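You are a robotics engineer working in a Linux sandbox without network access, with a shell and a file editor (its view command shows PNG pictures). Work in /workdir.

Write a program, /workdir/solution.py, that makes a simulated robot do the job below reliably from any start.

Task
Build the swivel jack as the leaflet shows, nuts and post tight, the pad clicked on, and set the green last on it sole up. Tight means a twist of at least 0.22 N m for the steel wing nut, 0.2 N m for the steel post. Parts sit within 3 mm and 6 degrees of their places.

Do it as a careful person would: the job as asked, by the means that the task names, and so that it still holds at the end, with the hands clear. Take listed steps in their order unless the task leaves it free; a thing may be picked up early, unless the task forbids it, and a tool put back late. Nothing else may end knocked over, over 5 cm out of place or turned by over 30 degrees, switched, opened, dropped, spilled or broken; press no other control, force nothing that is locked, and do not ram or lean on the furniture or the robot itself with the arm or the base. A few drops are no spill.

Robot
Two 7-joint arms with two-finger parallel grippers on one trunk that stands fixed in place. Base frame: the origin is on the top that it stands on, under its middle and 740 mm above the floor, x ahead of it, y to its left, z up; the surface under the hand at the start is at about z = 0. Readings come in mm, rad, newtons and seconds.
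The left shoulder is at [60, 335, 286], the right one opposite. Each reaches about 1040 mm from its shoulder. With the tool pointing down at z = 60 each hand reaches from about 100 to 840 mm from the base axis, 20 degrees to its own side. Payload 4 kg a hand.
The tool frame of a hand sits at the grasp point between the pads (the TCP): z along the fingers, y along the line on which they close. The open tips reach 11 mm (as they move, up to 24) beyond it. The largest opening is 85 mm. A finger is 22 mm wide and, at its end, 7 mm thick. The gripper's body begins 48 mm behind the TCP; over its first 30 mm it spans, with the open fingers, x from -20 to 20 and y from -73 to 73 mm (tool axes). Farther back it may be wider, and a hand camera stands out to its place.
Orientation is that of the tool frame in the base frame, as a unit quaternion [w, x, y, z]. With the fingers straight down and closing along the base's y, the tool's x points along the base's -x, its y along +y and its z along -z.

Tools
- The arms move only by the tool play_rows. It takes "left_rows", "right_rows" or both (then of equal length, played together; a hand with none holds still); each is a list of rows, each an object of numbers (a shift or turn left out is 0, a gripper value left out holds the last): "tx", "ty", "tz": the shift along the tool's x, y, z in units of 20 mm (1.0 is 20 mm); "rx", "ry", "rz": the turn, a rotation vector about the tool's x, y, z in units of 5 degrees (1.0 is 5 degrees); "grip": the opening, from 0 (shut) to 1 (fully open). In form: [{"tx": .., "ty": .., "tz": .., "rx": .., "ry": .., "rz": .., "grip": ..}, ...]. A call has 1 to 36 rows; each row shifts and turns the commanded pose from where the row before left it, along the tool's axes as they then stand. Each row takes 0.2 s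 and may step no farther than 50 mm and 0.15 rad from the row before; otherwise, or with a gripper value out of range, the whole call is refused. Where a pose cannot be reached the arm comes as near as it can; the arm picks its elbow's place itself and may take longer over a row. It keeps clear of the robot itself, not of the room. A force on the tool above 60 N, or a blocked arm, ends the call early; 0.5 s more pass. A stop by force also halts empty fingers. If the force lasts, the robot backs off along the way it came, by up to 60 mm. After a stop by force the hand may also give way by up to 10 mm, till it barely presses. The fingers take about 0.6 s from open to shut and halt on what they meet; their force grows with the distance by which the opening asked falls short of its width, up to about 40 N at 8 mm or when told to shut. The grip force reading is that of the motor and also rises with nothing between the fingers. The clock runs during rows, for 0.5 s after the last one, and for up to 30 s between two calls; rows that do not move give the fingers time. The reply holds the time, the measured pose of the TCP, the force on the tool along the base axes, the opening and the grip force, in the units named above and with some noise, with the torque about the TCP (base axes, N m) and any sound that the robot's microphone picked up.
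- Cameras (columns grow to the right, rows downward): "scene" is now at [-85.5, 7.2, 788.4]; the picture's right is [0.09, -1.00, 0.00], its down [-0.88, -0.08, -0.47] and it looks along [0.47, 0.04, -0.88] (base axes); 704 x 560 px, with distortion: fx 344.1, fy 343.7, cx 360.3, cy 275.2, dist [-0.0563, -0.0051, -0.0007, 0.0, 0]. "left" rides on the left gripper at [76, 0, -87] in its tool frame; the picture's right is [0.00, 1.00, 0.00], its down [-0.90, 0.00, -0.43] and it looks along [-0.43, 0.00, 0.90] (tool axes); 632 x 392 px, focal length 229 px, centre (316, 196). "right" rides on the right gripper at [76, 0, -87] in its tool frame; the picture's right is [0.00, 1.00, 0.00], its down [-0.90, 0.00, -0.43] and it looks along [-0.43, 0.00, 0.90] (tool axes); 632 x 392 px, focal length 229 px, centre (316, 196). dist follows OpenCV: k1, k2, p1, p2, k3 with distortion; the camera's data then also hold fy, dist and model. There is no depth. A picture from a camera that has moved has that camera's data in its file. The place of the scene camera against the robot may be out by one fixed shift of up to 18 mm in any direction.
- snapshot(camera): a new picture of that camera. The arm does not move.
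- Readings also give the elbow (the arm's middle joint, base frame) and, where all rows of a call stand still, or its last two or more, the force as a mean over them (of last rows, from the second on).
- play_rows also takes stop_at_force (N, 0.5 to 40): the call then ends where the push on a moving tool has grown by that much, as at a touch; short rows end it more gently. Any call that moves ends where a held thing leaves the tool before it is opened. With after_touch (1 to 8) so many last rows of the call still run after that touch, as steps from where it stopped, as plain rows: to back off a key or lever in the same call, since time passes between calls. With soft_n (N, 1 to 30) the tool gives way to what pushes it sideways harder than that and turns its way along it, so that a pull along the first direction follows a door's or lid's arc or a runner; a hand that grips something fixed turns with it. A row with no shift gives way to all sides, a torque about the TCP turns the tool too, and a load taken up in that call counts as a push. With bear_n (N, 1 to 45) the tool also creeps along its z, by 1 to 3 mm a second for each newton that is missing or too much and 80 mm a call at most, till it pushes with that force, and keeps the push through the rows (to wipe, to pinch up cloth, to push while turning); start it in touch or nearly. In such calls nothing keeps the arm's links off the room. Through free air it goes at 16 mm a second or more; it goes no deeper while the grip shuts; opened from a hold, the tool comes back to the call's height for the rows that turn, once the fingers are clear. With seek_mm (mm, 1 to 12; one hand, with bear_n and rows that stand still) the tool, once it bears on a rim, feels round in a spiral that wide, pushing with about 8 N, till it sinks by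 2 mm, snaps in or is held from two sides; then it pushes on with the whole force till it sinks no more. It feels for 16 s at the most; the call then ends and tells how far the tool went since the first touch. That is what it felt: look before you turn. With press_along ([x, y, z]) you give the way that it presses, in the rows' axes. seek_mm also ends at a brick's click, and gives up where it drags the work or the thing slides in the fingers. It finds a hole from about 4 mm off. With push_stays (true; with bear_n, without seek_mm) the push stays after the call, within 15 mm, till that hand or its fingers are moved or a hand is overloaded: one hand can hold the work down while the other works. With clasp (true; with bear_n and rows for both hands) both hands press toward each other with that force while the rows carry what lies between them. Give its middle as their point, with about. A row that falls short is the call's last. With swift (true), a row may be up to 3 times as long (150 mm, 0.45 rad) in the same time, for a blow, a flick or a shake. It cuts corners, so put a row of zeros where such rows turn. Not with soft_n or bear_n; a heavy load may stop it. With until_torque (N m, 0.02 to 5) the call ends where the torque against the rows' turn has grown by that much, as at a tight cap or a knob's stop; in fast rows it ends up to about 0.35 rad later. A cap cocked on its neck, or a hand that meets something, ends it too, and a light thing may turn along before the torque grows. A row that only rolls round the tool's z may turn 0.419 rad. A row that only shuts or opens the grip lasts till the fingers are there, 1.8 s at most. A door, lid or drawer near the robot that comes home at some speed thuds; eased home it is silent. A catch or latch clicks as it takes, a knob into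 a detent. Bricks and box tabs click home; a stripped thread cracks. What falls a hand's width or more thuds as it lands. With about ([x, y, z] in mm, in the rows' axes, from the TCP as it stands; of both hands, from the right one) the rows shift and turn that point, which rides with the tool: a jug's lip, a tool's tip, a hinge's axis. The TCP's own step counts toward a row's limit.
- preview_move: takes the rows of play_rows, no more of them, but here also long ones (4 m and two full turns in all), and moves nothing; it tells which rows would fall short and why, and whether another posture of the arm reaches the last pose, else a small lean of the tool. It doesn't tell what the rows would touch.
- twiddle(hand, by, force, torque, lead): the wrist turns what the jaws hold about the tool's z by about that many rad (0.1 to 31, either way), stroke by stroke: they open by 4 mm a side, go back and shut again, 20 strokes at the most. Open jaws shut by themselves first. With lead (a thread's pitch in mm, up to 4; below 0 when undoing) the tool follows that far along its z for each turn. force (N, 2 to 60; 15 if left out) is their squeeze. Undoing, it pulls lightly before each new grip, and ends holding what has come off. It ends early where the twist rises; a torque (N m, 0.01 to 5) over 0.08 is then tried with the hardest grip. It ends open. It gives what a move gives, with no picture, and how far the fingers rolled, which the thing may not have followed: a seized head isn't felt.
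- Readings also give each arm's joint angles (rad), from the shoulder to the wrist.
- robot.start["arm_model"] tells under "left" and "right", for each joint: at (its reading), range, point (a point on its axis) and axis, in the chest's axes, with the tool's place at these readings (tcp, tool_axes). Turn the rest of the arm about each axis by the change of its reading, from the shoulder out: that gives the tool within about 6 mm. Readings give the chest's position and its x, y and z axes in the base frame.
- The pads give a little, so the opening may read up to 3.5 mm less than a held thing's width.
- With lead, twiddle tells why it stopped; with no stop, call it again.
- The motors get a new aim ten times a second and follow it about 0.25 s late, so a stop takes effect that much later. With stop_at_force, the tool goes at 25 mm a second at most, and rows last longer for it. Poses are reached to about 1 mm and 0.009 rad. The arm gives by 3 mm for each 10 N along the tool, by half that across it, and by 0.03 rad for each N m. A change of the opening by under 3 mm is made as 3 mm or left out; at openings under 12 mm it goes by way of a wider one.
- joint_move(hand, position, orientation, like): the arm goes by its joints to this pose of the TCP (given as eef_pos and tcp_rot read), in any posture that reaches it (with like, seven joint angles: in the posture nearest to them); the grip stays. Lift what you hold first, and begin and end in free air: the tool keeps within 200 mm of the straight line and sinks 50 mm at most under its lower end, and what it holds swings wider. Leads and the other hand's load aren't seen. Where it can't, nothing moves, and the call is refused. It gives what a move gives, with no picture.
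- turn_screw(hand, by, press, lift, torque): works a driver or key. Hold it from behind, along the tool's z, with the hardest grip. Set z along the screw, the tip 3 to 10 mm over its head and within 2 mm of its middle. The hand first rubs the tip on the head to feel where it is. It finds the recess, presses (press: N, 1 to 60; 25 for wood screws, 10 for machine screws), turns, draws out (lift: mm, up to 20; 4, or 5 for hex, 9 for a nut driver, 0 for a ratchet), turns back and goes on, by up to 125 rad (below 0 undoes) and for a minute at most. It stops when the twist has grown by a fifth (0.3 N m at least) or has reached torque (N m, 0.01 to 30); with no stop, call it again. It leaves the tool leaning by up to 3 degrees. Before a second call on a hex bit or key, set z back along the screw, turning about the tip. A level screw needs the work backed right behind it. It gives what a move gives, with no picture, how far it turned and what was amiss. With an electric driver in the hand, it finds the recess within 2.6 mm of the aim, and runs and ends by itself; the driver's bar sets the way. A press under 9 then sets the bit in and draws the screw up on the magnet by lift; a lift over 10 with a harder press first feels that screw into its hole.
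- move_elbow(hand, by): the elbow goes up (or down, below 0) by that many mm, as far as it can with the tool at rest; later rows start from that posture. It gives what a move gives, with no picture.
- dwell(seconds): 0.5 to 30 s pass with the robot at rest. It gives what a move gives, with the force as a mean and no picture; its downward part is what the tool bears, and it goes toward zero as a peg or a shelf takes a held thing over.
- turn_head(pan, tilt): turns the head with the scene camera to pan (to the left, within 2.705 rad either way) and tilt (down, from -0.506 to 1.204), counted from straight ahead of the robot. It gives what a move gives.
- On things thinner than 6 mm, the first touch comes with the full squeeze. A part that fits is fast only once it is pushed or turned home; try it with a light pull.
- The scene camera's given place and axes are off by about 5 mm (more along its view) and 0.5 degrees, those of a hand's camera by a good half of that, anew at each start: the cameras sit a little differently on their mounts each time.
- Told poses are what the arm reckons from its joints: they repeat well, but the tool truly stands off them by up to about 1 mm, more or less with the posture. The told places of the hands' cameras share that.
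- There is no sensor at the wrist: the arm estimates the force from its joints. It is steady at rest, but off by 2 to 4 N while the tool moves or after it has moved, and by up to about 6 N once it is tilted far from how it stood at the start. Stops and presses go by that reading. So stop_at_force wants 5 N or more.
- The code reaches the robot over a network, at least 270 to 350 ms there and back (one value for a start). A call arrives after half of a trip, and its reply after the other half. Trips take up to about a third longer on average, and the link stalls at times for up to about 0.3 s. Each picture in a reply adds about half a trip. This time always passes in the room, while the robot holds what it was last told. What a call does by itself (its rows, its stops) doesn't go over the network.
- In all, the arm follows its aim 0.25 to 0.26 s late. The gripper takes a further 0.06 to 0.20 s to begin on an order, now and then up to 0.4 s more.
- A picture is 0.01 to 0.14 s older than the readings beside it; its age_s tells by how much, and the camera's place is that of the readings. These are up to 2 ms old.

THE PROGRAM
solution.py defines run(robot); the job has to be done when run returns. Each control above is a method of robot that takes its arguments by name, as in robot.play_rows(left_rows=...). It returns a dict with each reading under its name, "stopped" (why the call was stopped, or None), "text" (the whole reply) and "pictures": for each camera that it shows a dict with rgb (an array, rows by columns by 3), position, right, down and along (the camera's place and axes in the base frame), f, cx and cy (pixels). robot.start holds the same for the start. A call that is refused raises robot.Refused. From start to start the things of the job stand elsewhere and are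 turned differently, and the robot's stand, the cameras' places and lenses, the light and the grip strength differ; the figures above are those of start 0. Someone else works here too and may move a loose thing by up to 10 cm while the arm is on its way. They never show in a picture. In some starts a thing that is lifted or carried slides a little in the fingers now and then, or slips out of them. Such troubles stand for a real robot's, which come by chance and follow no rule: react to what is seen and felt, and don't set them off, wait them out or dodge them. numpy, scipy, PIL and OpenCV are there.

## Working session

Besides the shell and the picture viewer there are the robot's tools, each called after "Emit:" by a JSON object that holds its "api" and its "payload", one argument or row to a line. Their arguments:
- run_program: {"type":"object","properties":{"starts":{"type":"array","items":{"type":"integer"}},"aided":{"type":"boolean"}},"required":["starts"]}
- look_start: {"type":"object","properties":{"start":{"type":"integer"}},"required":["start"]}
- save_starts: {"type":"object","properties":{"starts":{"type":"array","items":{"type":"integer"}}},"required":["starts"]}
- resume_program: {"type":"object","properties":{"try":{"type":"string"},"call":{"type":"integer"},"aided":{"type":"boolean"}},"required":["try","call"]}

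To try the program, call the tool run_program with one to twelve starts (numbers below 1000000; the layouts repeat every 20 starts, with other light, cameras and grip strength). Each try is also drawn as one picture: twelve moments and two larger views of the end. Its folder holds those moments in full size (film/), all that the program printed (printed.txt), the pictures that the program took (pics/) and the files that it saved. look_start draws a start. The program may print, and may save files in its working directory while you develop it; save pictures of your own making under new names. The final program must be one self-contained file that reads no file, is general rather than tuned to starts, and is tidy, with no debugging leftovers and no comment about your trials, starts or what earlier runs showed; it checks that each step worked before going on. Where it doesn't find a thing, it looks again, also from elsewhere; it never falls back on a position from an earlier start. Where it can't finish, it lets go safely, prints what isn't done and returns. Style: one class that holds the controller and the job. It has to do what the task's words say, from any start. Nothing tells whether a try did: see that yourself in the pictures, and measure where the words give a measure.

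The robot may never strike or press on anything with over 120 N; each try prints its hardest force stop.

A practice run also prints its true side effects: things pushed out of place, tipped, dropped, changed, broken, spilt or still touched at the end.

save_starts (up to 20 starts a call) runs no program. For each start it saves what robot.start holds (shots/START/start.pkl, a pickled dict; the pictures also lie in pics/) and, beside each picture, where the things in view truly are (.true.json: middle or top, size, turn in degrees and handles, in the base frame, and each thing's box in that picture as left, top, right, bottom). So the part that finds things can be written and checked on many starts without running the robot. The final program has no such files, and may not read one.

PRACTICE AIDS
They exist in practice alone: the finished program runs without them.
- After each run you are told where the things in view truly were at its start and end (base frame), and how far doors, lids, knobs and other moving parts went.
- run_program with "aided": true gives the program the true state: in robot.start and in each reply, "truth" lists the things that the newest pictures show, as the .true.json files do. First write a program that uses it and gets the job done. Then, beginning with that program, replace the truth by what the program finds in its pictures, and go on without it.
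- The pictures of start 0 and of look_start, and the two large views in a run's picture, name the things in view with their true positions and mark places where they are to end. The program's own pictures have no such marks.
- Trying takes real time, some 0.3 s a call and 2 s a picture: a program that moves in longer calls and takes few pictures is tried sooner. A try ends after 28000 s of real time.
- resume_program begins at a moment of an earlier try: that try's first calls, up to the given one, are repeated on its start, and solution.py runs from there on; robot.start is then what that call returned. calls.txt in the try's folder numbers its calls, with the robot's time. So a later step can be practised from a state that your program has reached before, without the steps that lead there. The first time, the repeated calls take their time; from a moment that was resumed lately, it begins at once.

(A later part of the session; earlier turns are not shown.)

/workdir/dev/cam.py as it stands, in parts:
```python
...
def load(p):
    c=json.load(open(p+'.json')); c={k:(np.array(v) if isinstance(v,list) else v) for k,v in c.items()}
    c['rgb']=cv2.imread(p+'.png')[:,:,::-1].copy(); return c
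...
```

```bash
cd /workdir; cat src/i_put.py
```

```text
    def take(self, thing, plan):
        """Grips the thing as planned and lifts it. False if the fingers do not find it."""
        hand, start = plan.hand, self.aimed[plan.hand]
        above = shifted(plan.at, (start[2, 3] - plan.at[2, 3] - 5) * UP)
        self.follow(hand, between(start, above, 5, 4) + between(above, plan.at, 5), plan.opening, stop_at_force=9)
        if self.tool(hand)[2, 3] - plan.at[2, 3] < 3:
            slip = apply(inverse(self.tool(hand)), plan.at[:3, 3]) * (1, 0, 1)
            self.set_opening(hand, 0)
            if -5 < self.width(hand) - plan.width < 3:
                self.note_held(hand, thing, shifted(inverse(plan.grip), slip))
                self.rise(hand, 40, 15)
                return self.holding(hand)
            self.set_opening(hand, plan.opening)
        self.shun(hand, plan.at)
        self.rise(hand, 60)
        return False

    def note_held(self, hand, thing, in_hand):
        thing.hand, thing.in_hand, thing.width, thing.taken = hand, in_hand, self.width(hand), len(self.sounds)
        self.held[hand] = thing

    def holding(self, hand):
        """Whether the hand still holds its thing. One that has slipped out is forgotten, to be found anew."""
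        thing = self.held[hand]
        if thing and self.width(hand) < 0.6 * thing.width:
            thing.T, self.held[hand] = self.tool(hand) @ thing.in_hand, None
            self.forget(thing)
        return self.held[hand] is not None

    def carried(self):
        return [(thing.shape, self.tool(hand) @ thing.in_hand) for hand, thing in self.held.items() if thing]

    def regard(self, hand, view):
        """How the held thing is seen to sit in the fingers. If it seems to have slid, it is sought more widely."""
        thing, tool = self.held[hand], self.tool(hand)
        expected, axes = tool @ thing.in_hand, tool[:3, :3]
        near = fit(thing.shape, expected, [view], (1.5, 1, 0.3, 0.2, 1, 0.3), (6, 4, 3, 2, 2), axes=axes)
        far = fit(thing.shape, expected, [view], (5, 1, 5, 0.2, 8, 0.3), (14, 10, 7, 5, 4, 3, 2, 2), axes=axes)
        slid = edge_support(thing.shape, far, [view]) > 0.05 + 1.2 * edge_support(thing.shape, near, [view])
        return inverse(tool) @ (far if slid else near)

    def move_bed(self, T):
        self.bed.T = T
        for thing in self.things:
            if thing.built and thing is not self.bed:
                thing.T = T @ thing.on_bed

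    def refit_bed(self, view):
        """Measures the bed again in a new view. False if it is not there."""
        others = self.obstacles(self.bed) + self.carried()
        level = pose((*self.bed.T[:2, 3], self.fixtures[1][1][2, 3]), (0, 0, heading(self.bed.T[:3, 0])))
        T = fit(BED, level, [view], (1.5, 1.5, 0.3, 0.01, 0.01, 0.3), (5, 3, 2, 2), others)
        if edge_support(BED, T, [view], others) < 0.3:
            far = fit(BED, level, [view], (15, 15, 0.3, 0.01, 0.01, 10), (24, 18, 12, 8, 5, 3, 2, 2), others)
            T = max((T, far), key=lambda T: edge_support(BED, T, [view], others) - 0.06 * (T is far))
        self.move_bed(T)
        return edge_support(BED, T, [view], others) > 0.2

    def refit(self, view, thing):
        """Measures a built part again where it sits on the bed."""
        if thing is not self.bed:
            thing.T = fit(thing.shape, self.bed.T @ thing.on_bed, [view], (0.4, 0.4, 0.02, 0.01, 0.01, 0.5), (3, 2, 2),
                          self.in_front_of(thing))
            thing.on_bed = inverse(self.bed.T) @ thing.T

    def in_front_of(self, thing):
        return self.carried() + (self.obstacles(thing) if self.knows(thing) else [])

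    def find_bed_again(self, hand):
        view = self.look_at(hand, self.bed.T[:3, 3], distance=330)
        T = self.find_bed(view) if view and not self.refit_bed(view) else None
        if T is not None:
            self.move_bed(T @ spin(180 * (gap(T, self.bed.T)[1] > 90)))

    def aim(self, hand, place, seat):
        """Looks at the held thing over its place. Returns the tool's pose that seats it, or None."""
        thing, base = self.held[hand], place.on
        goal = seat @ inverse(thing.in_hand)
        over = self.hover(hand, goal, place.entry + 36)
        if not self.travel(hand, over, [goal, *rolled(goal, place.sweep, 60)]) or not self.holding(hand):
            return None
        if not base:
            return goal
        view = self.look(hand)
        seen = self.regard(hand, view)
        pinpointed = place.fine and slant_of(goal) < 15
        if pinpointed and (np.array(gap(seen, thing.in_hand)) < (2.5, 4)).all():
            seen = shifted(thing.in_hand, (0, (seen - thing.in_hand)[1, 3], 0))
        thing.in_hand = seen
        if not self.refit_bed(view):
            self.find_bed_again(hand)
            return None
        self.refit(view, base)
        if pinpointed:
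            forward = unit(self.tool(hand)[:3, 0] * (1, 1, 0))
            T, share = self.pinpoint(hand, base.shape, base.T, view, lambda: self.in_front_of(base))
            base.T = shifted(T, -(share @ forward) * forward)
        exact = place.seats()[0]
        turn = yaw_between(exact, self.tool(hand) @ thing.in_hand)
        if place.keyed:
            turn = place.keyed * round(turn / place.keyed)
        return pose(exact[:3, 3], (spin(turn) @ exact)[:3, :3]) @ inverse(thing.in_hand) if self.holding(hand) else None

    def centre(self, hand, goal):
        """Takes out what the tool is off sideways from the goal."""
        off = (goal - self.tool(hand))[:3, 3] * (1, 1, 0)
        if 0.25 < np.linalg.norm(off) < 2:
            self.glide(hand, shifted(self.aimed[hand], off))

    def lower(self, hand, goal, entry, end, force):
        """Lowers the held thing until the tool is `end` above the goal or meets something."""
        if not self.glide(hand, shifted(goal, (entry + 3) * UP), 12):
            off = 0.5 * (goal - self.tool(hand))[:3, 3] * (1, 1, 0)
            inside, last = (shifted(goal, off + z * UP) for z in (max(entry - 4, end), end))
            self.follow(hand, between(self.aimed[hand], inside, 1.2) + between(inside, last, 5), stop_at_force=force)

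    def height_over(self, hand, goal):
        return self.tool(hand)[2, 3] - goal[2, 3]

    def press(self, hand, force, **options):
        """Pushes straight down with that force."""
        return self.follow(hand, [self.aimed[hand]] * 3, bear_n=force,
                           press_along=(-self.aimed[hand][2, :3]).tolist(), **options)

    def slide_in(self, hand, place, goal):
        """Slides the held thing onto its shaft or into its hole, feeling for it if need be."""
        self.lower(hand, goal, place.entry, -0.7, 9)
        nearly = min(6, place.entry / 2)
        for _ in range(2):
            if self.height_over(hand, goal) > nearly and self.holding(hand):
                self.rise(hand, 2)
                self.press(hand, 14, seek_mm=4)
        return self.height_over(hand, goal) < nearly and self.holding(hand)

    def slip_over(self, hand, place, goal):
        """Brings a thin ring just over the stud's tip, from where it slides down by itself."""
        self.lower(hand, goal, place.entry, place.drop, 9)
        self.centre(hand, goal)
        return self.holding(hand)

    def set_down(self, hand, place, goal):
        self.lower(hand, goal, 4, place.drop / 2 - 0.5, 6)
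        return self.holding(hand)

    def holds_fast(self, hand):
        """Whether the held thing withstands a light pull."""
        start = self.tool(hand)
        for _ in range(5):
            if self.force(hand)[2] > -7 and self.height_over(hand, start) < 3.5:
                self.rise(hand, 2)
        fast = self.force(hand)[2] < -7 and self.holding(hand)
        self.rise(hand, -self.height_over(hand, start) + GIVE * self.force(hand)[2])
        return fast

    def twist(self, hand):
        """The torque that the fingers were holding, found by opening them."""
        before = self.reading[hand + "_moment"][2]
        self.set_opening(hand, self.held[hand].width + 8)
        return abs(before - self.reading[hand + "_moment"][2])

    def regrip(self, hand, thread):
        """Opens, rolls back by half a turn and grips again. Returns how far the next stroke can go."""
        thing = self.held[hand]
        start = pose(thread.at, upright(self.aimed[hand])[:3, :3])
        if self.follow(hand, [self.aimed[hand], start, *rolled(start, -180)], thing.width + 8):
            raise RuntimeError(f"the hand could not turn back on the {thing.name}")
        self.raise_elbow(hand)
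        start = self.aimed[hand]
        for angle in (180, 165, 195, 150, 210):
            if self.in_reach(hand, [start, *rolled(start, angle, 45), *rolled(start @ spin(angle), -180, 45)]):
                self.set_opening(hand, 0)
                return angle
        raise RuntimeError(f"the hand could not turn the {thing.name}")

    def wind(self, hand, thread, angle, step, **options):
        """Turns the gripped thing clockwise along its thread. Returns the part of the angle that is left."""
        start, first = self.aimed[hand], self.tool(hand)
        turns = rolled(start, angle, step)
        sinking = np.linspace(0, -LEAD * angle / 360, len(turns) + 1)[1:]
        self.follow(hand, [shifted(T, z * UP) for T, z in zip(turns, sinking)], **options)
        done = (90 - yaw_between(first, self.tool(hand))) % 360 - 90
        thread.at[2] = max(thread.at[2] - LEAD * done / 360, thread.lowest)
        if done > 140:
            thread.at[:2] += 0.4 * ((first + self.tool(hand))[:2, 3] / 2 - thread.at[:2])
        return angle - done

    def screw_on(self, hand, place, goal):
        """Starts the held thing on its thread, runs it down in half turns and tightens it."""
        thing = self.held[hand]
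        self.lower(hand, goal, place.entry, 0, 7)
        for attempt in range(3):
            turning = rolled(self.aimed[hand] @ thing.in_hand, -place.sweep, 10)
            if self.follow(hand, [T @ inverse(thing.in_hand) for T in turning], bear_n=5):
                return False
            thread = Record(at=np.r_[(goal @ thing.in_hand)[:2, 3], self.tool(hand)[2, 3]], lowest=goal[2, 3] - 0.5)
            if self.holds_fast(hand):
                return self.tighten(hand, thread)
            if attempt == 2 or not self.holding(hand):
                return False
            self.regrip(hand, thread)
        return False

    def tighten(self, hand, thread):
        """Runs the thing down its thread in half turns, slowly at the end, until it withstands the twist."""
        thing, left = self.held[hand], 0
        for _ in range(40):
            if left < 10:
                left = self.regrip(hand, thread)
            else:
                self.set_opening(hand, 0)
            if abs(self.width(hand) - thing.width) > 4:
                break
            close = thread.at[2] < thread.lowest + 3
            left = self.wind(hand, thread, left, 5 if close else 23, until_torque=0.4 if close else 0.7)
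            if close or left > 10:
                left -= 4 - self.wind(hand, thread, 4, 2)
                if self.twist(hand) > TIGHT:
                    return True
        raise RuntimeError(f"the {thing.name} could not be tightened")

    def click_home(self, thing):
        """Presses on the seated thing with the shut fingers, harder and harder until it is heard to snap."""
        hand = min(HANDS, key=lambda hand: gap(self.tool(hand), thing.T)[0])
        top = apply(thing.T, 2 * thing.shape.middle) + finger_tip(0) * UP
        goal = pose(top, upright(self.aimed[hand])[:3, :3])
        if self.travel(hand, shifted(goal, 25 * UP), [goal]):
            self.set_opening(hand, 0)
            self.lower(hand, goal, 6, -4, 6)
            for force in (20, 32, 45):
                if not any("snap" in sound for sound in self.sounds[thing.taken:]):
                    self.press(hand, force)
            self.rise(hand, 50)
        if not any("snap" in sound for sound in self.sounds[thing.taken:]):
            raise RuntimeError(f"the {thing.name} did not click")

    def let_go(self, hand, rise):
        thing = self.held[hand]
        thing.T = self.settled(thing.shape, self.levelled(thing.shape, self.tool(hand) @ thing.in_hand))
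        thing.hand, thing.views, self.held[hand] = None, [], None
        self.set_opening(hand, thing.width + 9)
        self.rise(hand, rise)

    def seated(self, thing, hand, T):
        """Looks, if need be from another side, whether the thing sits at T, and if so counts it as built."""
        thing.on_bed = inverse(self.bed.T) @ T
        for again in (False, True):
            view = self.look_at(hand, T[:3, 3], distance=200 + thing.shape.radius) if again else self.look(hand)
            if view is not None:
                thing.built = True
                self.refit_bed(view)
                self.refit(view, thing)
                thing.built = edge_support(thing.shape, thing.T, [view], self.obstacles(thing)) > 0.16
                if thing.built:
                    return True
        return False

    def deliver(self, hand, seat, place):
        """Puts the held thing in the place. If that fails, it is put down on the board."""
        thing = self.held[hand]
        for _ in range(3):
            goal = self.aim(hand, place, seat)
            if goal is not None:
                seat = goal @ thing.in_hand
                if slant_of(goal) > place.slant + 5:
                    break
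                if place.fix(hand, place, goal):
                    turn = spin(yaw_between(goal, self.tool(hand)))
                    self.let_go(hand, place.entry - place.drop + 45)
                    return self.seated(thing, hand, pose(seat[:3, 3], (turn @ seat)[:3, :3])) if place.on else True
                self.rise(hand, place.entry + 15, 5)
                if place.fine:
                    break
            if not self.holding(hand):
                break
            grip = inverse(thing.in_hand)
            self.shun(hand, seat @ grip)
            seat = (self.landing(hand, thing, place, grip, thing.width, self.tool(hand)) or (0, seat))[1]
        if self.holding(hand):
            self.put_down(hand)
        return False

    def put_down(self, hand):
        """Sets the held thing on a free spot of the board, about as it hangs in the hand."""
        thing = self.held[hand]
        T = self.levelled(thing.shape, self.tool(hand) @ thing.in_hand)
        for spot in self.free_spots(thing):
            goal = self.settled(thing.shape, shifted(T, spot - apply(T, thing.shape.middle))) @ inverse(thing.in_hand)
            if self.travel(hand, self.hover(hand, goal, 25), [goal]):
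                break
        lowest = apply(self.tool(hand) @ thing.in_hand, thing.shape.corners)[:, 2].min()
        self.glide(hand, shifted(self.aimed[hand], -lowest * UP), 4, stop_at_force=7)
        self.let_go(hand, 60)

    # ------------------------------------------------------------ places

    def place(self, seats, **more):
        """Where a part can go: its seats, the turn between alike ones (0: any), and how it is put there."""
        usual = dict(on=None, keyed=0, entry=0, drop=0, slant=51, sweep=0, fine=False, fix=self.slide_in)
        return Record(seats=seats, **{**usual, **more})

    def place_on(self, base, x, y, z, entry, offset=np.eye(4), **more):
        """A place over a point of a built part, z above the bed's underside, reached `entry` below first touch."""
        def seats():
            return [pose((*apply(base.T, (x, y, 0))[:2], self.bed.T[2, 3] + z), self.bed.T[:3, :3]) @ offset]
        return self.place(seats, on=base, entry=entry, **more)

    def thread_tip(self, base, *at):
        T = base.T @ pose(at)
        return Record(name="thread", shape=THREAD_TIP, T=T, on_bed=inverse(self.bed.T) @ T)

    def free_spots(self, thing):
        """A few spots on the board with room around them for the thing and a hand, and last its own."""
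        shape, others, apart = thing.shape, self.obstacles(thing)[2:], []
        spots = [apply(self.bed.T, (x, y, 0)) for x in range(-330, 331, 30) for y in range(-45, 166, 30)]
        spots = [(min(np.linalg.norm((apply(T, other.skin) - spot)[:, :2], axis=1).min() for other, T in others), spot)
                 for spot in spots if np.allclose(self.floor_under(spot + turned((shape.radius + 12, 0))), 12, atol=2)]
        spots.sort(key=lambda pair: np.linalg.norm(pair[1][:2] - (380, 0)) / 12 - min(pair[0], shape.radius + 55))
        for room, spot in spots:
            if len(apart) < 4 and room > shape.radius + 12 and all(np.linalg.norm(spot - other) > 80 for other in apart):
                apart.append(spot)
        return [*apart, apply(thing.T, shape.middle)]

    def leading_to(self, place, thing, poses):
        """Those of the poses from which the thing could be taken to the place with little trouble."""
        actual, rated = thing.T, []
        for T in poses:
            thing.T = T
            rated += [(plan.cost, T) for plan in islice(self.plans(thing, place), 1)]
        thing.T = actual
        return [T for cost, T in rated if cost < min(cost for cost, _ in rated) + 1.5]

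    def resting_places(self, thing, place):
        """Places on the board from which the thing is easier to take: standing, or else lying another way."""
        shape, spots = thing.shape, self.free_spots(thing)

        def laid(turns):
            return [self.settled(shape, pose(spot) @ turn @ pose(-shape.middle)) for turn in turns for spot in spots]
        if thing.name != "index pin":
            standing = self.leading_to(place, thing, laid(map(spin, range(0, shape.period or 1, 30))))
            if standing and thing.name == "wing nut" and tilt_of(thing.T) > 45:
                for lean in (24, 33):  # it is let go leaning on its rim, and tips upright
                    leaning = [self.settled(shape, T @ pose(turn=(lean, 0, 0))) for T in standing]
                    place = self.place(lambda seats=leaning: seats, keyed=180, drop=3, slant=93 - lean, fix=self.set_down)
                    yield place
            elif standing:
                place = self.place(lambda: standing, keyed=shape.period, fix=self.set_down)
                yield place
        if tilt_of(thing.T) > 45:
            level = self.levelled(shape, self.aliases(thing)[0])
            lying = self.leading_to(place, thing, laid(spin(yaw - heading(level[:3, 2])) @ pose(turn=level[:3, :3])
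                                                       for yaw in range(0, 360, 45)))
            if lying:
                yield self.place(lambda: lying, keyed=360, drop=2, fix=self.set_down)

    def fetch(self, name, place, near):
        """Picks up a part of that name in a grip that suits the place, by way of the board if no one grip serves."""
        for _ in range(8):
            thing = self.loose(name, near)
            for target in chain([place], self.resting_places(thing, place)):
                plan = self.approach(thing, target)
                if plan or not self.knows(thing):
                    break
            if plan is None:
                self.forget(thing)
            elif self.take(thing, plan):
                if target is place:
                    return thing, plan
                self.deliver(plan.hand, plan.seat, target)
            near = apply(thing.T, thing.shape.middle)
        raise RuntimeError(f"the {name} could not be picked up")

    def fit_part(self, name, place):
        """Fetches a part of that name and puts it in its place."""
        near = None
        for _ in range(4):
            thing, plan = self.fetch(name, place, near)
            if self.deliver(plan.hand, plan.seat, place):
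                return thing
            near = apply(thing.T, thing.shape.middle)
        raise RuntimeError(f"the {name} could not be put in its place")
```

```bash
cd /workdir; cat dev/harness.py dev/s_exp.py dev/s_full.py dev/mk.py dev/ed.py dev/dw.py dev/fake.py dev/lq.sh; ls runs runs/014_start0; df -h /workdir /tmp
```

```text
# ---- dev harness
import pickle, time, traceback, sys
np.set_printoptions(suppress=True, precision=1, linewidth=220)
def rv(T): return np.r_[T[:3,3],np.degrees(Rotation.from_matrix(T[:3,:3]).as_rotvec())]
class Proxy:
    def __init__(s, robot, base=0):
        s.r=robot; s.pics=0; s.h='left'; s.start=robot.start; s.Refused=robot.Refused; s.n=base; s.rec=[s.strip(robot.start)]; s.f=open('log.txt','w'); s.t=robot.start.get('time_s',0); s.cpu=time.process_time()
    def strip(s,o): return {k:({c:{a:b for a,b in p.items() if a!='rgb'} for c,p in v.items()} if k=='pictures' else v) for k,v in o.items()}
    def log(s,*a): print(*a,file=s.f,flush=True)
    def __getattr__(s,name):
        def f(**kw):
            cpu=time.process_time()-s.cpu
            try: o=getattr(s.r,name)(**kw)
            except s.Refused as e: s.n+=1; s.log('REFUSED',name,e); s.rec.append(str(e)); raise
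            s.rec.append(s.strip(o)); s.cpu=time.process_time()
            s.n+=1; s.rec[-1]['kw']=kw; s.rec[-1]['name']=name
            h=s.h=kw.get('hand') or ('left' if 'left_rows' in kw else 'right' if 'right_rows' in kw else s.h); opt={k:(len(v) if k.endswith('rows') else v) for k,v in kw.items() if k not in('position','orientation','like','press_along')}
            if h+'_eef_pos' in o:
                s.t=o['time_s']; extra=[l for l in o['text'].split('\n') if not l.startswith(('left_','right_','left joints','right joints','time_s','chest','head','truth'))]
                s.log(f"#{s.n} t{s.t:.0f} c{cpu:.0f} {name if name!='play_rows' else ''} {' '.join(f'{k}={v}' for k,v in opt.items())} p{o[h+'_eef_pos']} F{o[h+'_wrist_force']} M{o[h+'_moment']} w{o[h+'_gripper_width']} g{o[h+'_grasp_force']} q{np.round(o[h+'_joint angles'],1).tolist()}",' '.join(extra).replace("the force on the tool changed by as much as was asked; the commanded pose now lies on the row's line, as far along as the tool got","FORCE")[:330])
            elif name=='snapshot': s.pics+=1; s.log(f'#{s.n} c{cpu:.0f} pic{s.pics}')
            elif 'every row is in' not in o['text']: s.log(f"#{s.n} c{cpu:.1f} {name} {opt}", o['text'][:200].replace('\n',' ') if name!='snapshot' and 'every row is in' not in o['text'] else '')
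            return o
        return f
def state_of(J):
    def th(t): return {k:v for k,v in vars(t).items() if k not in('shape','views')}
    return dict(mount=J.mount,wood=J.wood,home=J.fixtures[-1][1],things=[th(t) for t in J.things])
def restore(J,st):
    J.mount,J.wood=st['mount'],st['wood']; J.set_out(st['home']); J.things=[Record(**t,shape=KINDS.get(t['name'],BED),views=[]) for t in st['things']]; J.bed=J.things[0]
    for t in J.things:
        t.score=getattr(t,'score',1.0)
        if t.hand: J.held[t.hand]=t
def brief(x):
    if isinstance(x,np.ndarray) and x.shape==(4,4): return str(rv(x))
    if isinstance(x,Record):
        if hasattr(x,'name') and hasattr(x,'T'): return f"<{x.name} {rv(x.T)} s{getattr(x,'score',0):.2f}>"
        if hasattr(x,'grip'): return f"<plan {x.hand} c{x.cost:.1f} at{rv(x.at)[:3]} lean{tilt_of(x.grip@pose(turn=(0,180,0))):.0f} slant{tilt_of(x.at@pose(turn=(0,180,0))):.0f} open{x.opening}>"
        return '.'
    if isinstance(x,(float,np.floating)): return f'{x:.2f}'
    if isinstance(x,(list,tuple)): return '['+' '.join(map(brief,x[:4]))+']'
    return str(x)[:40]
def instrument(J,P):
    def wrap(name):
        g=getattr(J,name)
        def f(*a,**k):
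            before={id(t):(t.T,getattr(t,'in_hand',None)) for t in J.things}; bed=J.bed.T if J.bed else None
            ob=getattr(a[1],'on_bed',None) if name=='refit' else None
            r=g(*a,**k); extra=''
            if name=='regard':
                t=J.held[a[0]]; o=t.in_hand; P.log(f"    regard {t.name} moved {r[:3,3]-o[:3,3]} turn {o[:3,:3]@turn_between(o,r)} sup {edge_support(t.shape,J.tool(a[0])@r,[a[1]]):.2f}"); return r
            if name=='refit_bed': P.log(f"    refit_bed {(J.bed.T-bed)[:3,3]} yaw{yaw_between(bed,J.bed.T):.2f} sup{edge_support(BED,J.bed.T,[a[0]],J.obstacles(J.bed)+J.carried()):.2f} {r}"); return r
            if name=='pinpoint': P.log(f"    pinpoint moved {(r[0]-a[2])[:3,3]} share(tool) {J.tool(a[0])[:3,:3].T@r[1]} sup{edge_support(a[1],r[0],[a[3]],a[4]()):.2f}"); return r
            if name=='lower': P.log(f"    lower h={J.height_over(a[0],a[1]):.1f} of {a[2]} off(tool) {(J.tool(a[0])[:3,:3].T@(J.tool(a[0])-a[1])[:3,3])[:2]}"); return r
            if name=='refit':
                if a[1] is not J.bed: P.log(f"    refit {a[1].name} {(a[1].T-J.bed.T@ob)[:3,3]} sup{edge_support(a[1].shape,a[1].T,[a[0]],J.in_front_of(a[1])):.2f}")
                return r
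            if name=='confirm': extra=f"by {a[0].T[:3,3]-before[id(a[0])][0][:3,3]}"
            if name=='spot': extra=' '.join(brief(t) for t in J.things if id(t) not in before)
            if name!='spot' or extra: P.log('   ',name,' '.join(map(brief,a)) if name not in('refit','spot') else '','->',brief(r),extra)
            if name in STEPS: pickle.dump(state_of(J),open(f'state_{P.n}.pkl','wb')); P.log('=====',name,brief(a[0]) if a else '',f'done at call {P.n} t {P.t}')
            return r
        setattr(J,name,f)
    for name in TRACED+STEPS:
        if hasattr(J,name): wrap(name)
LAYOUTS={0: [444, 119, 295], 1: [482, 251, 311], 2: [369, 75, 325], 3: [442, 125, 253], 4: [433, 156, 294], 5: [407, 214, 299], 6: [364, 96, 340], 7: [438, 142, 349], 8: [413, 201, 346], 9: [458, -46, 360], 10: [470, 274, 328], 11: [468, 276, 257], 12: [411, 207, 313], 13: [422, 182, 284], 14: [404, 221, 332], 15: [449, 98, 317], 16: [460, -15, 361], 17: [456, 296, 343], 18: [443, 123, 280], 19: [435, 150, 355]}
def layout(P): return min(LAYOUTS,key=lambda n:np.abs(np.array(LAYOUTS[n])-P.start['left_eef_pos']).sum())
STEPS=['survey','fit_part','set_last']
TRACED=['spot','confirm','approach','take','regard','refit','lower','slide_in','seated','untwist','hand_over','screw_on','click_home','put_down','set_down','holds_fast','tighten','shun','refit_bed','pinpoint','twist','find_bed_again']
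def run(robot):
    P=Proxy(robot,RESUME[0] if RESUME else 0); J=JackBuilder(P); instrument(J,P)
    try:
        if RESUME: restore(J,pickle.loads(RESUME[1]))
        script(J,P)
    except Exception:
        P.log(traceback.format_exc()); print(traceback.format_exc()[-300:])
    finally:
        pickle.dump(state_of(J),open(f'state_{P.n}.pkl','wb')); pickle.dump(P.rec,open('replies.pkl','wb')); P.log('end',P.n,'cpu',time.process_time())

def script(J,P):
    n=layout(P); P.log('layout',n); count=[0]
    def tr(h,txt,name):
        o=P.r.snapshot(camera=h); P.n+=1; P.rec.append('x')
        c=[t for t in o.get('truth',[]) if name in t['name']]
        if c: t=min(c,key=lambda t:np.linalg.norm(np.array(t['centre'])-J.tool(h)[:3,3])); P.log('   TRUE',txt,{k:v for k,v in t.items() if k not in('box','size','name')})
    real=J.tighten; regrip=J.regrip
    def series(h,thread,steps,by):
        out=[]
        for i in range(steps):
            a=J.tool(h); J.wind(h,thread,by,by/2); out.append((round(J.reading[h+'_moment'][2],2),round(J.width(h),1)))
            if abs(out[-1][0])>.9 or J.width(h)<J.held[h].width-2: break
        P.log('   SERIES',by,out)
    def tighten(h,thread):
        t=J.held[h]; count[0]+=1; tr(h,'engaged',t.name); t0=J.reading['time_s']; n0=P.n
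        try: real(h,thread)
        except RuntimeError as e: P.log('FAILED',e)
        P.log('   height est',thread.at[2]-thread.lowest-.5,'time',J.reading['time_s']-t0); tr(h,'tight',t.name)
        if (n,count[0]) in ((0,1),(0,3),(6,2),(6,3)):
            J.regrip(h,thread); series(h,thread,10,4); P.log('   twist',J.twist(h)); tr(h,'over',t.name)
        return True
    J.tighten=tighten
    fp=J.fit_part
    def fit_part(name,place):
        try: return fp(name,place)
        except RuntimeError as e:
            P.log('FAILED',e)
            for h in HANDS:
                if J.holding(h): J.put_down(h)
            if name not in ('washer','wing nut','index pin','spacer'): raise
    J.fit_part=fit_part
    J.build()
def script(J,P): J.build()
"""mk.py [script.py [run call]] : builds solution.py; 'final' builds it without the harness"""
import sys,glob
src=''.join(open(f).read() for f in sorted(glob.glob('/workdir/src/[a-k]_*.py')))
if sys.argv[1:]==['final']: out=src+open('/workdir/src/z_run.py').read()
else:
    out=src+open('/workdir/dev/harness.py').read()
    out+=open(sys.argv[1]).read() if len(sys.argv)>1 else 'def script(J,P): J.build()\n'
    out+='RESUME=%r\n'%(None if len(sys.argv)<3 else (int(sys.argv[3]),open(f'/workdir/runs/{sys.argv[2]}/state_{sys.argv[3]}.pkl','rb').read()),)
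open('/workdir/solution.py','w').write(out); compile(out,'s','exec')
def sub(f,a,b,n=1):
    f='/workdir/'+f; s=open(f).read(); assert s.count(a)>=1,(f,a); assert n!=1 or s.count(a)==1,(f,a,s.count(a)); open(f,'w').write(s.replace(a,b))
def span(f,a,b,new):
    f='/workdir/'+f; s=open(f).read(); i=s.index(a); j=s.index(b,i) if b else len(s); open(f,'w').write(s[:i]+new+s[j:])
A,K,C,D,E,G,H,I,B=('src/'+n+'.py' for n in 'a_geo b_kit c_vis d_find e_arm g_class h_job i_put k_build'.split())
import sys,glob,json,pickle,time;sys.path.append('/workdir/dev')
import os; os.chdir('/workdir')
_s=''.join(open(_f).read() for _f in sorted(glob.glob('/workdir/src/[a-k]_*.py'))); open('/tmp/all.py','w').write(_s); exec(compile(_s,'/tmp/all.py','exec'))
import cam
np.set_printoptions(suppress=True,precision=2,linewidth=200)
def mkview(p):
    c=cam.load(p); R=np.column_stack([c['right'],c['down'],c['along']]); R=Rotation.from_matrix(R).as_matrix()
    v=Record(name=p,rgb=c['rgb'],T=pose(c['position'],R),f=c['f'],centre=np.array([c['cx']-.5,c['cy']-.5])); v.told=v.T.copy()
    v.tones=cv2.GaussianBlur(np.sqrt(c['rgb'].astype('f4')/255),(0,0),.6)
    free=np.ones(c['rgb'].shape[:2],np.uint8)
    cv2.fillPoly(free,[np.array([[0,392],[0,380],[85,302],[150,285],[212,225],[250,225],[250,270],[228,310],[228,345],[405,345],[405,310],[385,270],[385,225],[430,225],[490,285],[550,300],[632,370],[632,392]])],0)
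    v.free=free>0
    return v
def views(run,cam_): return [mkview(f[:-4]) for f in sorted(glob.glob(f'runs/{run}/pics/*_{cam_}.png'))]
def asc(v): return dict(position=v.T[:3,3],right=v.T[:3,0],down=v.T[:3,1],along=v.T[:3,2],f=v.f,cx=v.centre[0]+.5,cy=v.centre[1]+.5,rgb=v.rgb)
def overlay(v,items,size=300,others=(),pad=1.25,text=None):
    shape,T=items[0]; px,_=project(v,apply(T,shape.corners)); c=(px.min(0)+px.max(0))/2; S=size/(min(700,np.ptp(px,axis=0).max()*pad)+6)
    M=np.array([[S,0,size/2-S*c[0]],[0,S,size/2-S*c[1]]]); im=cv2.warpAffine(v.rgb[:,:,::-1],M,(size,size),flags=cv2.INTER_CUBIC)
    for shape,T in items:
        for p in project(v,apply(T,shape.points[visible_edges(shape,T,v,others)]))[0]:
            q=(p*S+M[:,2]); cv2.circle(im,tuple((q*16).astype(int)),12,(255,0,255),-1,cv2.LINE_AA,4)
    cv2.putText(im,text or getattr(v,'name','').split('/')[-1],(2,10),0,.35,(0,255,255),1)
    return im
def sheet(ims,cols,out='view/a.png'):
    h=max(i.shape[0] for i in ims); w=max(i.shape[1] for i in ims); M=np.zeros((-(-len(ims)//cols)*h,cols*w,3),'u1')
    for k,i in enumerate(ims): M[k//cols*h:k//cols*h+i.shape[0],k%cols*w:k%cols*w+i.shape[1]]=i
    cv2.imwrite(out,M)
def rv(T): return np.r_[T[:3,3],np.degrees(Rotation.from_matrix(T[:3,:3]).as_rotvec())]
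def truth(n):
    T={}
    for f in glob.glob(f'shots/{n%20}/pics/*.true.json'):
        for x in json.load(open(f))['things']: T[(x['name'],tuple(x['centre']))]=x
    return list(T.values())
def truebed(n):
    p=[t for t in truth(n) if t['name']=='brass last pin'][0]['centre']; return pose((p[0]-186.9,p[1]+189.9,12),(0,0,-90))
def near(V,P,n,dmax=300):
    out=[(np.linalg.norm(v.T[:3,3]-P),i) for i,v in enumerate(V) if unhidden(v,P+box((-12,12),(-12,12),(0,)),()).all()]
    return [V[i] for d,i in sorted(out)[:n] if d<dmax]
exec(open('/workdir/dev/harness.py').read())
NAMES={'spindle foot':'spindle foot','steel washer':'washer','index block':'index block','brass bearing ring':'bearing ring','swivel arm':'swivel arm','black collar':'collar','brass last pin':'brass pin','red index pin':'index pin','long toe sleeve':'sleeve','yellow spacer':'spacer','toe saddle':'saddle','green last':'last','steel wing nut':'wing nut','steel post':'post','rubber toe pad':'pad'}
def rdir(run): return glob.glob(f'/workdir/runs/{run}*')[0] if '_start' not in run else '/workdir/runs/'+run
def replay(run,call=None):
    """controller in the saved state at or before `call`, and all views of the run by call number"""
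    d=rdir(run); R=pickle.load(open(d+'/replies.pkl','rb')); J=JackBuilder(Record(start=R[0]))
    ns=sorted(int(f.split('_')[-1][:-4]) for f in glob.glob(d+'/state_*.pkl')); base=ns[-1]-len(R)+1
    n=ns[0] if call is None else max([k for k in ns if k<=call] or ns[:1]); restore(J,pickle.load(open(f'{d}/state_{n}.pkl','rb')))
    snaps=[i for i,r in enumerate(R) if isinstance(r,dict) and i and r.get('name','snapshot' if r.get('pictures') else '')=='snapshot']
    files=sorted(glob.glob(d+'/pics/*.png'))[-len(snaps):] if snaps else []; V={}
    for i,r in enumerate(R):
        if isinstance(r,dict) and 'left_eef_pos' in r: J.reading=r
        if i in snaps:
            f=files[snaps.index(i)]; h=f.split('_')[-1][:-4]; c=dict(r['pictures'][h]); c['rgb']=cam.load(f[:-4])['rgb']; v=J.view_of(h,c); v.rgb=c['rgb']; v.name=f'#{i+base} {h}'; v.hand=h; v.tool=J.tool(h) if h in HANDS else None; v.reading=J.reading; V[i+base]=v
    return J,V
def compare(J,n):
    out=[]
    for t in truth(n):
        if t['name'] not in NAMES: continue
        c=[(np.linalg.norm(apply(x.T,x.shape.middle)-t['centre']),x) for x in J.things if x.name==NAMES[t['name']]]
        if not c: out.append(f"{t['name']} MISSING {t['centre']}"); continue
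        d,x=min(c,key=lambda a:a[0]); tl=tilt_of(x.T)
        if d>2.5 or abs(tl-t['tilt'])>5 or x.score<.25: out.append(f"{x.name} d{d:.1f} tilt {tl:.0f}/{t['tilt']} s{x.score:.2f}")
    return out
import sys,os,pickle,glob
os.makedirs('/tmp/fk',exist_ok=True); os.chdir('/tmp/fk')
exec(compile(open('/workdir/solution.py').read(),'/workdir/solution.py','exec'))
class Fake:
    class Refused(Exception): pass
    def __init__(s,n):
        s.start=pickle.load(open(f'/workdir/shots/{n}/start.pkl','rb')); s.r={k:v for k,v in s.start.items() if k!='pictures'}; s.r['text']=''; s.r['stopped']=None
        s.T={h:pose(s.r[h+'_eef_pos'],Rotation.from_quat(np.roll(s.r[h+'_tcp_rot'],-1)).as_matrix()) for h in HANDS}
    def out(s):
        for h in HANDS: s.r[h+'_eef_pos']=s.T[h][:3,3].round(1).tolist(); s.r[h+'_tcp_rot']=np.roll(Rotation.from_matrix(s.T[h][:3,:3]).as_quat(),1).tolist()
        return dict(s.r)
    def play_rows(s,**k):
        for h in HANDS:
            for r in k.get(h+'_rows',()):
                d=np.array([r.get(a,0) for a in ('tx','ty','tz','rx','ry','rz')]); assert np.linalg.norm(d[:3])<=2.5 and (np.linalg.norm(d[3:])<=1.718 or abs(d[5])<4.8 and np.abs(d[3:5]).max()<1e-3),d
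                s.T[h]=s.T[h]@pose(d[:3]*20,d[3:]*5); s.r['time_s']+=.2
                if 'grip' in r: s.r[h+'_gripper_width']=r['grip']*85 or (JJ.held[h].width if JJ.held[h] else s.w)
        s.r['time_s']+=.85; o=s.out(); o['heard']='snap'
        return o
    def preview_move(s,**k): return dict(text='every row is in reach')
    def snapshot(s,camera): return dict(pictures=s.start['pictures'],text='')
    def joint_move(s,hand,position,orientation,like): s.T[hand]=pose(position,Rotation.from_quat(np.roll(orientation,-1)).as_matrix()); return s.out()
    def __getattr__(s,n): return lambda **k: s.out()
fit=lambda shape,T,*a,**k:T
edge_support=lambda *a,**k:.5
def survey(J):
    global JJ; JJ=J; restore(J,pickle.load(open(STATE.replace('N',str(N)),'rb'))); print('missing',J.missing())
_loose=JackBuilder.loose
def loose(J,name,near=None):
    if not any(t.name==name and not t.built for t in J.things):
        c=[t for t in TRUTH(N) if NAMES.get(t["name"])==name]; sh=KINDS[name]; print("adding",name)
        p=c[0]["centre"] if c else (330,-200,0); J.things.append(Record(name=name,shape=sh,T=J.settled(sh,pose(p,LYING if c and c[0]["tilt"]>80 else (0,0,0))@pose(-sh.middle)),score=.3,hand=None,built=False,views=[]))
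    return _loose(J,name,near)
JackBuilder.loose=loose
import json
exec([l for l in open("/workdir/dev/dw.py") if l.startswith("NAMES")][0])
TRUTH=lambda n:[x for f in glob.glob(f"/workdir/shots/{n}/pics/*.true.json") for x in json.load(open(f))["things"]]
JackBuilder.survey=survey; JackBuilder.review=lambda *a:None
_take=JackBuilder.take
def take(J,t,p): J.robot.r.w=p.width; r=_take(J,t,p); J.robot.r.w=57; return r
JackBuilder.take=take
_go=JackBuilder.go
def go(J,hand,goal,then=(),opening=None):
    r=_go(J,hand,goal,then,opening)
    if not r and os.environ.get('DBG'):
        a=J.aimed[hand]; print('NO ROUTE',hand,rv(a),rv(goal),'ends',J.room(hand,a,30),J.room(hand,goal,30),strain_at(hand,goal))
        for h in (0,max(a[2,3],goal[2,3])+70,max(a[2,3],goal[2,3])+180):
            print('  ',round(h),[(round(float(strain_at(hand,T)),1),round(J.room(hand,T,21))) for T in course(hand,a,goal,h,0)])
    return r
JackBuilder.go=go
STATE=sys.argv[1]
JackBuilder.holds_fast=lambda *a:True; JackBuilder.twist=lambda *a:.4; JackBuilder.raise_elbow=lambda *a:False
for n in map(int,sys.argv[2:]): N=n; print('layout',n); run(Fake(n)); os.system(f'cp log.txt log{n}.txt; grep -E "FAILED|Error|^end|untwist|shun|put_down|take.*False" log.txt')
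#!/bin/bash
# lq.sh run from to [width] : compact log
awk -v a=$2 -v b=$3 '/^#[0-9]+ /{n=substr($1,2)+0} n>=a && n<=b' /workdir/runs/$1/log.txt | grep -vE "^    confirm.*True|pic[0-9]+$|approach.*None|^    fit_part" | sed -E 's/ (l|r)(eft|ight)_rows=/ \1/; s/ q\[[^]]*\]//; s/, /,/g; s/  +/ /g; s/ g[0-9.]+//; s/ c0//; s/ M\[[^,]*,[^,]*,([^]]*)\]/ Mz\1/; s/stopped in row ([0-9]+) \([a-z]* hand\):/r\1/; s/; the commanded pose.*//; s/stop_at_force/sf/; s/until_torque/ut/; s/the torque grew by the amount asked/TORQUE/; s/\[ /[/g; s/take <.*> ->/take ->/; s/ -?0\. -?0\. / /g' | cut -c1-${4:-170}
runs:
002_start1
003_start0
004_start0
005_start0
006_start0
007_start0
008_start0
009_start1
009_start11
009_start2
009_start3
009_start4
009_start5
009_start7
009_start8
010_start0
011_start0
012_start0
012_start1
012_start3
012_start4
012_start5
012_start8
013_start0
013_start1
013_start2
013_start3
013_start4
013_start5
013_start6
013_start8
014_start0
014_start1
014_start5
014_start6

runs/014_start0:
calls.txt
film.png
log.txt
printed.txt
replies.pkl
solution.py
state_118.pkl
state_246.pkl
state_34.pkl
state_353.pkl
state_371.pkl
state_386.pkl
state_403.pkl
state_420.pkl
state_508.pkl
state_51.pkl
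state_533.pkl
state_550.pkl
state_565.pkl
state_580.pkl
state_595.pkl
state_620.pkl
state_629.pkl
state_66.pkl
state_92.pkl
Filesystem      Size  Used Avail Use% Mounted on
/dev/vda        252G  1.6G   80G   2% /
/dev/vda        252G  1.6G   80G   2% /
```

```bash
cd /workdir; grep -E "=====|FAILED" runs/014_start0/log.txt; dev/lq.sh 014_start0 596 630 220; cat runs/014_start0/printed.txt | head -30; ls runs/014_start0 runs/013_start0 runs/012_start0; python3 - <<'E'
import json
for x in json.load(open('shots/0/pics/000_scene.true.json'))['things']:
    print({k:v for k,v in x.items() if k!='box'})
E
```

```text
===== survey  done at call 34 t 57.5
===== fit_part index block done at call 51 t 100.1
===== fit_part spindle foot done at call 66 t 122.4
===== fit_part washer done at call 92 t 161.1
===== fit_part washer done at call 118 t 200.9
===== fit_part wing nut done at call 246 t 473.7
===== fit_part wing nut done at call 353 t 694.3
===== fit_part bearing ring done at call 371 t 722.9
===== fit_part swivel arm done at call 386 t 751.3
===== fit_part collar done at call 403 t 788.5
===== fit_part index pin done at call 420 t 818.0
===== fit_part post done at call 508 t 1006.1
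===== fit_part brass pin done at call 533 t 1048.2
===== fit_part sleeve done at call 550 t 1081.7
===== fit_part spacer done at call 565 t 1104.8
===== fit_part spacer done at call 580 t 1128.3
===== fit_part saddle done at call 595 t 1153.0
===== fit_part pad done at call 620 t 1192.0
#597 t1157 r8 p[420.2,-251.8,100.9] F[-1.3,0.9,0.6] Mz0.06 w85.2 
#601 t1162 r12 p[418.1,-251.3,101.6] F[-1.8,0.7,0.2] Mz0.04 w85.2 
#604 t1167 r12 p[420.7,-251.2,101.3] F[-1.7,0.8,1.3] Mz0.01 w85.2 
 pinpoint moved [-0.1 -0.5 -0. ] share(tool) [0.6 -0.1 -0. ] sup0.58
 approach <pad [419.9 -251.5 12. -0.7] s0.38> . -> <plan right.6 at[419.4 -251.5 37. ] lean0 slant0 open54> 
#605 t1170 r14 sf=9 p[418.9,-251.5,36.6] F[-0.4,0.2,1.8] Mz0.07 w54.4 
#606 t1172 r1 p[419.2,-251.5,37.0] F[-0.3,0.4,2.4] Mz0.07 w34.4 
#607 t1173 r3 p[419.1,-252.1,76.6] F[-1.3,-0.5,-0.1] Mz-0.06 w34.4 
 take -> True 
#609 t1177 r10 p[250.2,-6.8,221.9] F[-0.9,0.6,0.4] Mz0.04 w34.4 
 regard pad moved [-3.2 -0.4 6.5] turn [0. -2.4 0. ] sup 0.56
 refit_bed [0.3 -0.2 -0.1] yaw-0.00 sup0.62 True
 refit saddle [-0. 0.1 0. ] sup0.41
#612 t1181 r12 p[250.5,-6.5,222.1] F[-0.8,-1.3,0.8] Mz-0.02 w34.4 
#615 t1185 r12 p[250.4,-6.1,222.3] F[-0.2,0.1,1.9] Mz-0.03 w34.4 
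 pinpoint moved [-0. 0.1 0. ] share(tool) [-0.1 -0.3 0. ] sup0.41
#616 t1187 r3 p[250.7,-8.0,195.9] F[0.5,0.4,2.2] Mz0.13 w35.6 
#617 t1189 r7 sf=9 p[250.6,-8.1,188.9] F[-2.3,-1.0,6.4] Mz0.13 w36.0 
 lower h=1.7 of 6 off(tool) [-0.3 -0.2]
 slide_in right . [250.7 -8.5 187.2 154.9 -89.2 3.3] -> True 
#618 t1191 r1 p[250.4,-8.3,188.8] F[-1.4,0.5,1.7] Mz0.11 w43.6 
#619 t1192 r3 p[250.8,-8.5,238.1] F[-0.7,0.8,0.4] Mz0.0 w43.6 
 refit_bed [-0.2 0.2 0.1] yaw-0.01 sup0.63 True
 refit pad [-0. -0.5 -0. ] sup0.22
 seated <pad [250. -7.2 156.1 0.1] s0.38> right [250.2 -6.9 156. 0.1] -> True 
===== fit_part pad done at call 620 t 1192.0
#622 t1194 r1 p[250.2,-7.2,217.1] F[-2.0,-0.1,1.9] Mz0.03 w43.6 
#623 t1196 r1 p[250.2,-7.4,217.2] F[-2.8,-0.5,1.8] Mz0.03 w0.0 
#624 t1197 r2 p[249.8,-7.1,200.9] F[-0.8,1.5,2.0] Mz0.08 w0.0 
#625 t1199 r8 sf=6 p[250.1,-6.3,198.7] F[-0.6,0.5,2.0] Mz0.08 w0.0 r6 FORCE
 lower h=6.6 of 6 off(tool) [-0.8 -0.6]
#626 t1200 r3 bear_n=20 p[250.5,-6.4,198.4] F[-3.5,-2.4,20.6] Mz0.1 w0.0 
#627 t1202 r3 bear_n=32 p[250.6,-6.2,198.3] F[-3.6,-4.8,31.2] Mz0.11 w0.0 
#628 t1203 r3 bear_n=45 p[251.2,-5.5,198.3] F[-5.6,-8.4,46.3] Mz0.12 w0.0 
#629 t1205 r3 p[250.3,-6.7,227.3] F[-0.9,0.8,1.4] Mz-0.02 w0.0 
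Traceback (most recent call last):
 File "solution.py",line 1795,in run
 script(J,P)
 ~~~~~~^^^^^
 File "solution.py",line 1832,in script
 J.build()
 ~~~~~~~^^
 File "solution.py",line 1720,in build
 self.click_home(self.fit_part("pad",self.place_on(saddle,0,0,144,6,fine=True)))
 ~~~~~~~~~~~~~~~^^^^^^^^^^^^^^^^^^^^^^^^^^^^^^^^^^^^^^^^^^^^^^^^^^^^^^^^^^^^^^^^^^^^^^
 File "solution.py",line 1770,in f
 r=g(*a,**k); extra=''
 File "solution.py",line 1501,in click_home
 raise RuntimeError(f"the {thing.name} did not click")
RuntimeError: the pad did not click

end 629 cpu 53.710449415
e)))
    ~~~~~~~~~~~~~~~^^^^^^^^^^^^^^^^^^^^^^^^^^^^^^^^^^^^^^^^^^^^^^^^^^^^^^^^^^^^^^^^^^^^^^
  File "solution.py", line 1770, in f
    r=g(*a,**k); extra=''
  File "solution.py", line 1501, in click_home
    raise RuntimeError(f"the {thing.name} did not click")
RuntimeError: the pad did not click

runs/012_start0:
calls.txt
film.png
log.txt
printed.txt
replies.pkl
solution.py
state_187.pkl
state_34.pkl
state_48.pkl
state_64.pkl

runs/013_start0:
calls.txt
film.png
log.txt
printed.txt
replies.pkl
solution.py
state_182.pkl
state_34.pkl
state_49.pkl
state_96.pkl

runs/014_start0:
calls.txt
film.png
log.txt
printed.txt
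replies.pkl
solution.py
state_118.pkl
state_246.pkl
state_34.pkl
state_353.pkl
state_371.pkl
state_386.pkl
state_403.pkl
state_420.pkl
state_508.pkl
state_51.pkl
state_533.pkl
state_550.pkl
state_565.pkl
state_580.pkl
state_595.pkl
state_620.pkl
state_629.pkl
state_66.pkl
state_92.pkl
{'name': 'spindle foot', 'centre': [253.0, 258.0, 40.0], 'size': [52.0, 136.0, 57.0], 'yaw': -90.0, 'tilt': 0, 'foot_top_z': [12.0, 69.0]}
{'name': 'steel washer', 'centre': [223.0, 435.0, 22.0], 'size': [22.0, 22.0, 4.0], 'yaw': -90.0, 'tilt': 0, 'foot_top_z': [20.0, 24.0]}
{'name': 'steel washer', 'centre': [273.0, 435.0, 22.0], 'size': [22.0, 22.0, 4.0], 'yaw': -90.0, 'tilt': 0, 'foot_top_z': [20.0, 24.0]}
{'name': 'index block', 'centre': [284.0, 389.0, 25.0], 'size': [24.0, 100.0, 26.0], 'yaw': 85.0, 'tilt': 0, 'foot_top_z': [12.0, 38.0]}
{'name': 'brass bearing ring', 'centre': [174.0, -301.0, 16.0], 'size': [40.0, 40.0, 8.0], 'yaw': -48.0, 'tilt': 0, 'foot_top_z': [12.0, 20.0]}
{'name': 'swivel arm', 'centre': [398.0, 169.0, 63.0], 'size': [175.0, 40.0, 102.0], 'yaw': 105.0, 'tilt': 0, 'foot_top_z': [12.0, 114.0]}
{'name': 'black collar', 'centre': [276.0, -253.0, 16.0], 'size': [32.0, 32.0, 8.0], 'yaw': 170.0, 'tilt': 0, 'foot_top_z': [12.0, 20.0]}
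{'name': 'brass last pin', 'centre': [438.0, -127.0, 33.0], 'size': [10.0, 10.0, 42.0], 'yaw': -90.0, 'tilt': 0, 'foot_top_z': [12.0, 54.0]}
{'name': 'red index pin', 'centre': [484.0, -180.0, 26.0], 'size': [18.0, 18.0, 52.0], 'yaw': 165.0, 'tilt': 0, 'foot_top_z': [0.0, 52.0]}
{'name': 'long toe sleeve', 'centre': [491.0, -234.0, 29.0], 'size': [22.0, 22.0, 58.0], 'yaw': 31.0, 'tilt': 0, 'foot_top_z': [0.0, 58.0]}
{'name': 'yellow spacer', 'centre': [233.0, -118.0, 17.0], 'size': [25.0, 25.0, 10.0], 'yaw': -162.0, 'tilt': 0, 'foot_top_z': [12.0, 22.0]}
{'name': 'yellow spacer', 'centre': [334.0, -100.0, 17.0], 'size': [25.0, 25.0, 10.0], 'yaw': -7.0, 'tilt': 0, 'foot_top_z': [12.0, 22.0]}
{'name': 'toe saddle', 'centre': [447.0, -74.0, 23.0], 'size': [36.0, 36.0, 22.0], 'yaw': -14.0, 'tilt': 0, 'foot_top_z': [12.0, 34.0]}
{'name': 'green last', 'centre': [441.0, 410.0, 66.0], 'size': [224.0, 80.0, 109.0], 'yaw': 121.0, 'tilt': 0, 'foot_top_z': [12.0, 121.0]}
{'name': 'steel wing nut', 'centre': [184.0, -101.0, 21.0], 'size': [38.0, 17.0, 21.0], 'yaw': 176.0, 'tilt': 90, 'foot_top_z': [12.0, 29.0]}
{'name': 'steel wing nut', 'centre': [342.0, -334.0, 21.0], 'size': [38.0, 17.0, 21.0], 'yaw': -126.0, 'tilt': 90, 'foot_top_z': [12.0, 29.0]}
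```

```bash
cd /workdir; ls start0/pics pics view shots/0 shots/0/pics; for r in runs/*; do echo $r $(ls $r/pics 2>/dev/null | wc -l); done
```

```text
pics:

shots/0:
pics
start.pkl

shots/0/pics:
000_left.json
000_left.png
000_left.true.json
000_right.json
000_right.png
000_right.true.json
000_scene.json
000_scene.png
000_scene.true.json

start0/pics:
000_left.json
000_left.png
000_right.json
000_right.png
000_scene.json
000_scene.png

view:
a.png
b.png
leaflet.png
runs/002_start1 1
runs/003_start0 0
runs/004_start0 0
runs/005_start0 0
runs/006_start0 0
runs/007_start0 0
runs/008_start0 0
runs/009_start1 0
runs/009_start11 0
runs/009_start2 0
runs/009_start3 0
runs/009_start4 0
runs/009_start5 0
runs/009_start7 0
runs/009_start8 0
runs/010_start0 0
runs/011_start0 0
runs/012_start0 0
runs/012_start1 0
runs/012_start3 0
runs/012_start4 0
runs/012_start5 0
runs/012_start8 0
runs/013_start0 0
runs/013_start1 0
runs/013_start2 0
runs/013_start3 0
runs/013_start4 0
runs/013_start5 0
runs/013_start6 0
runs/013_start8 0
runs/014_start0 0
runs/014_start1 0
runs/014_start5 0
runs/014_start6 0
```

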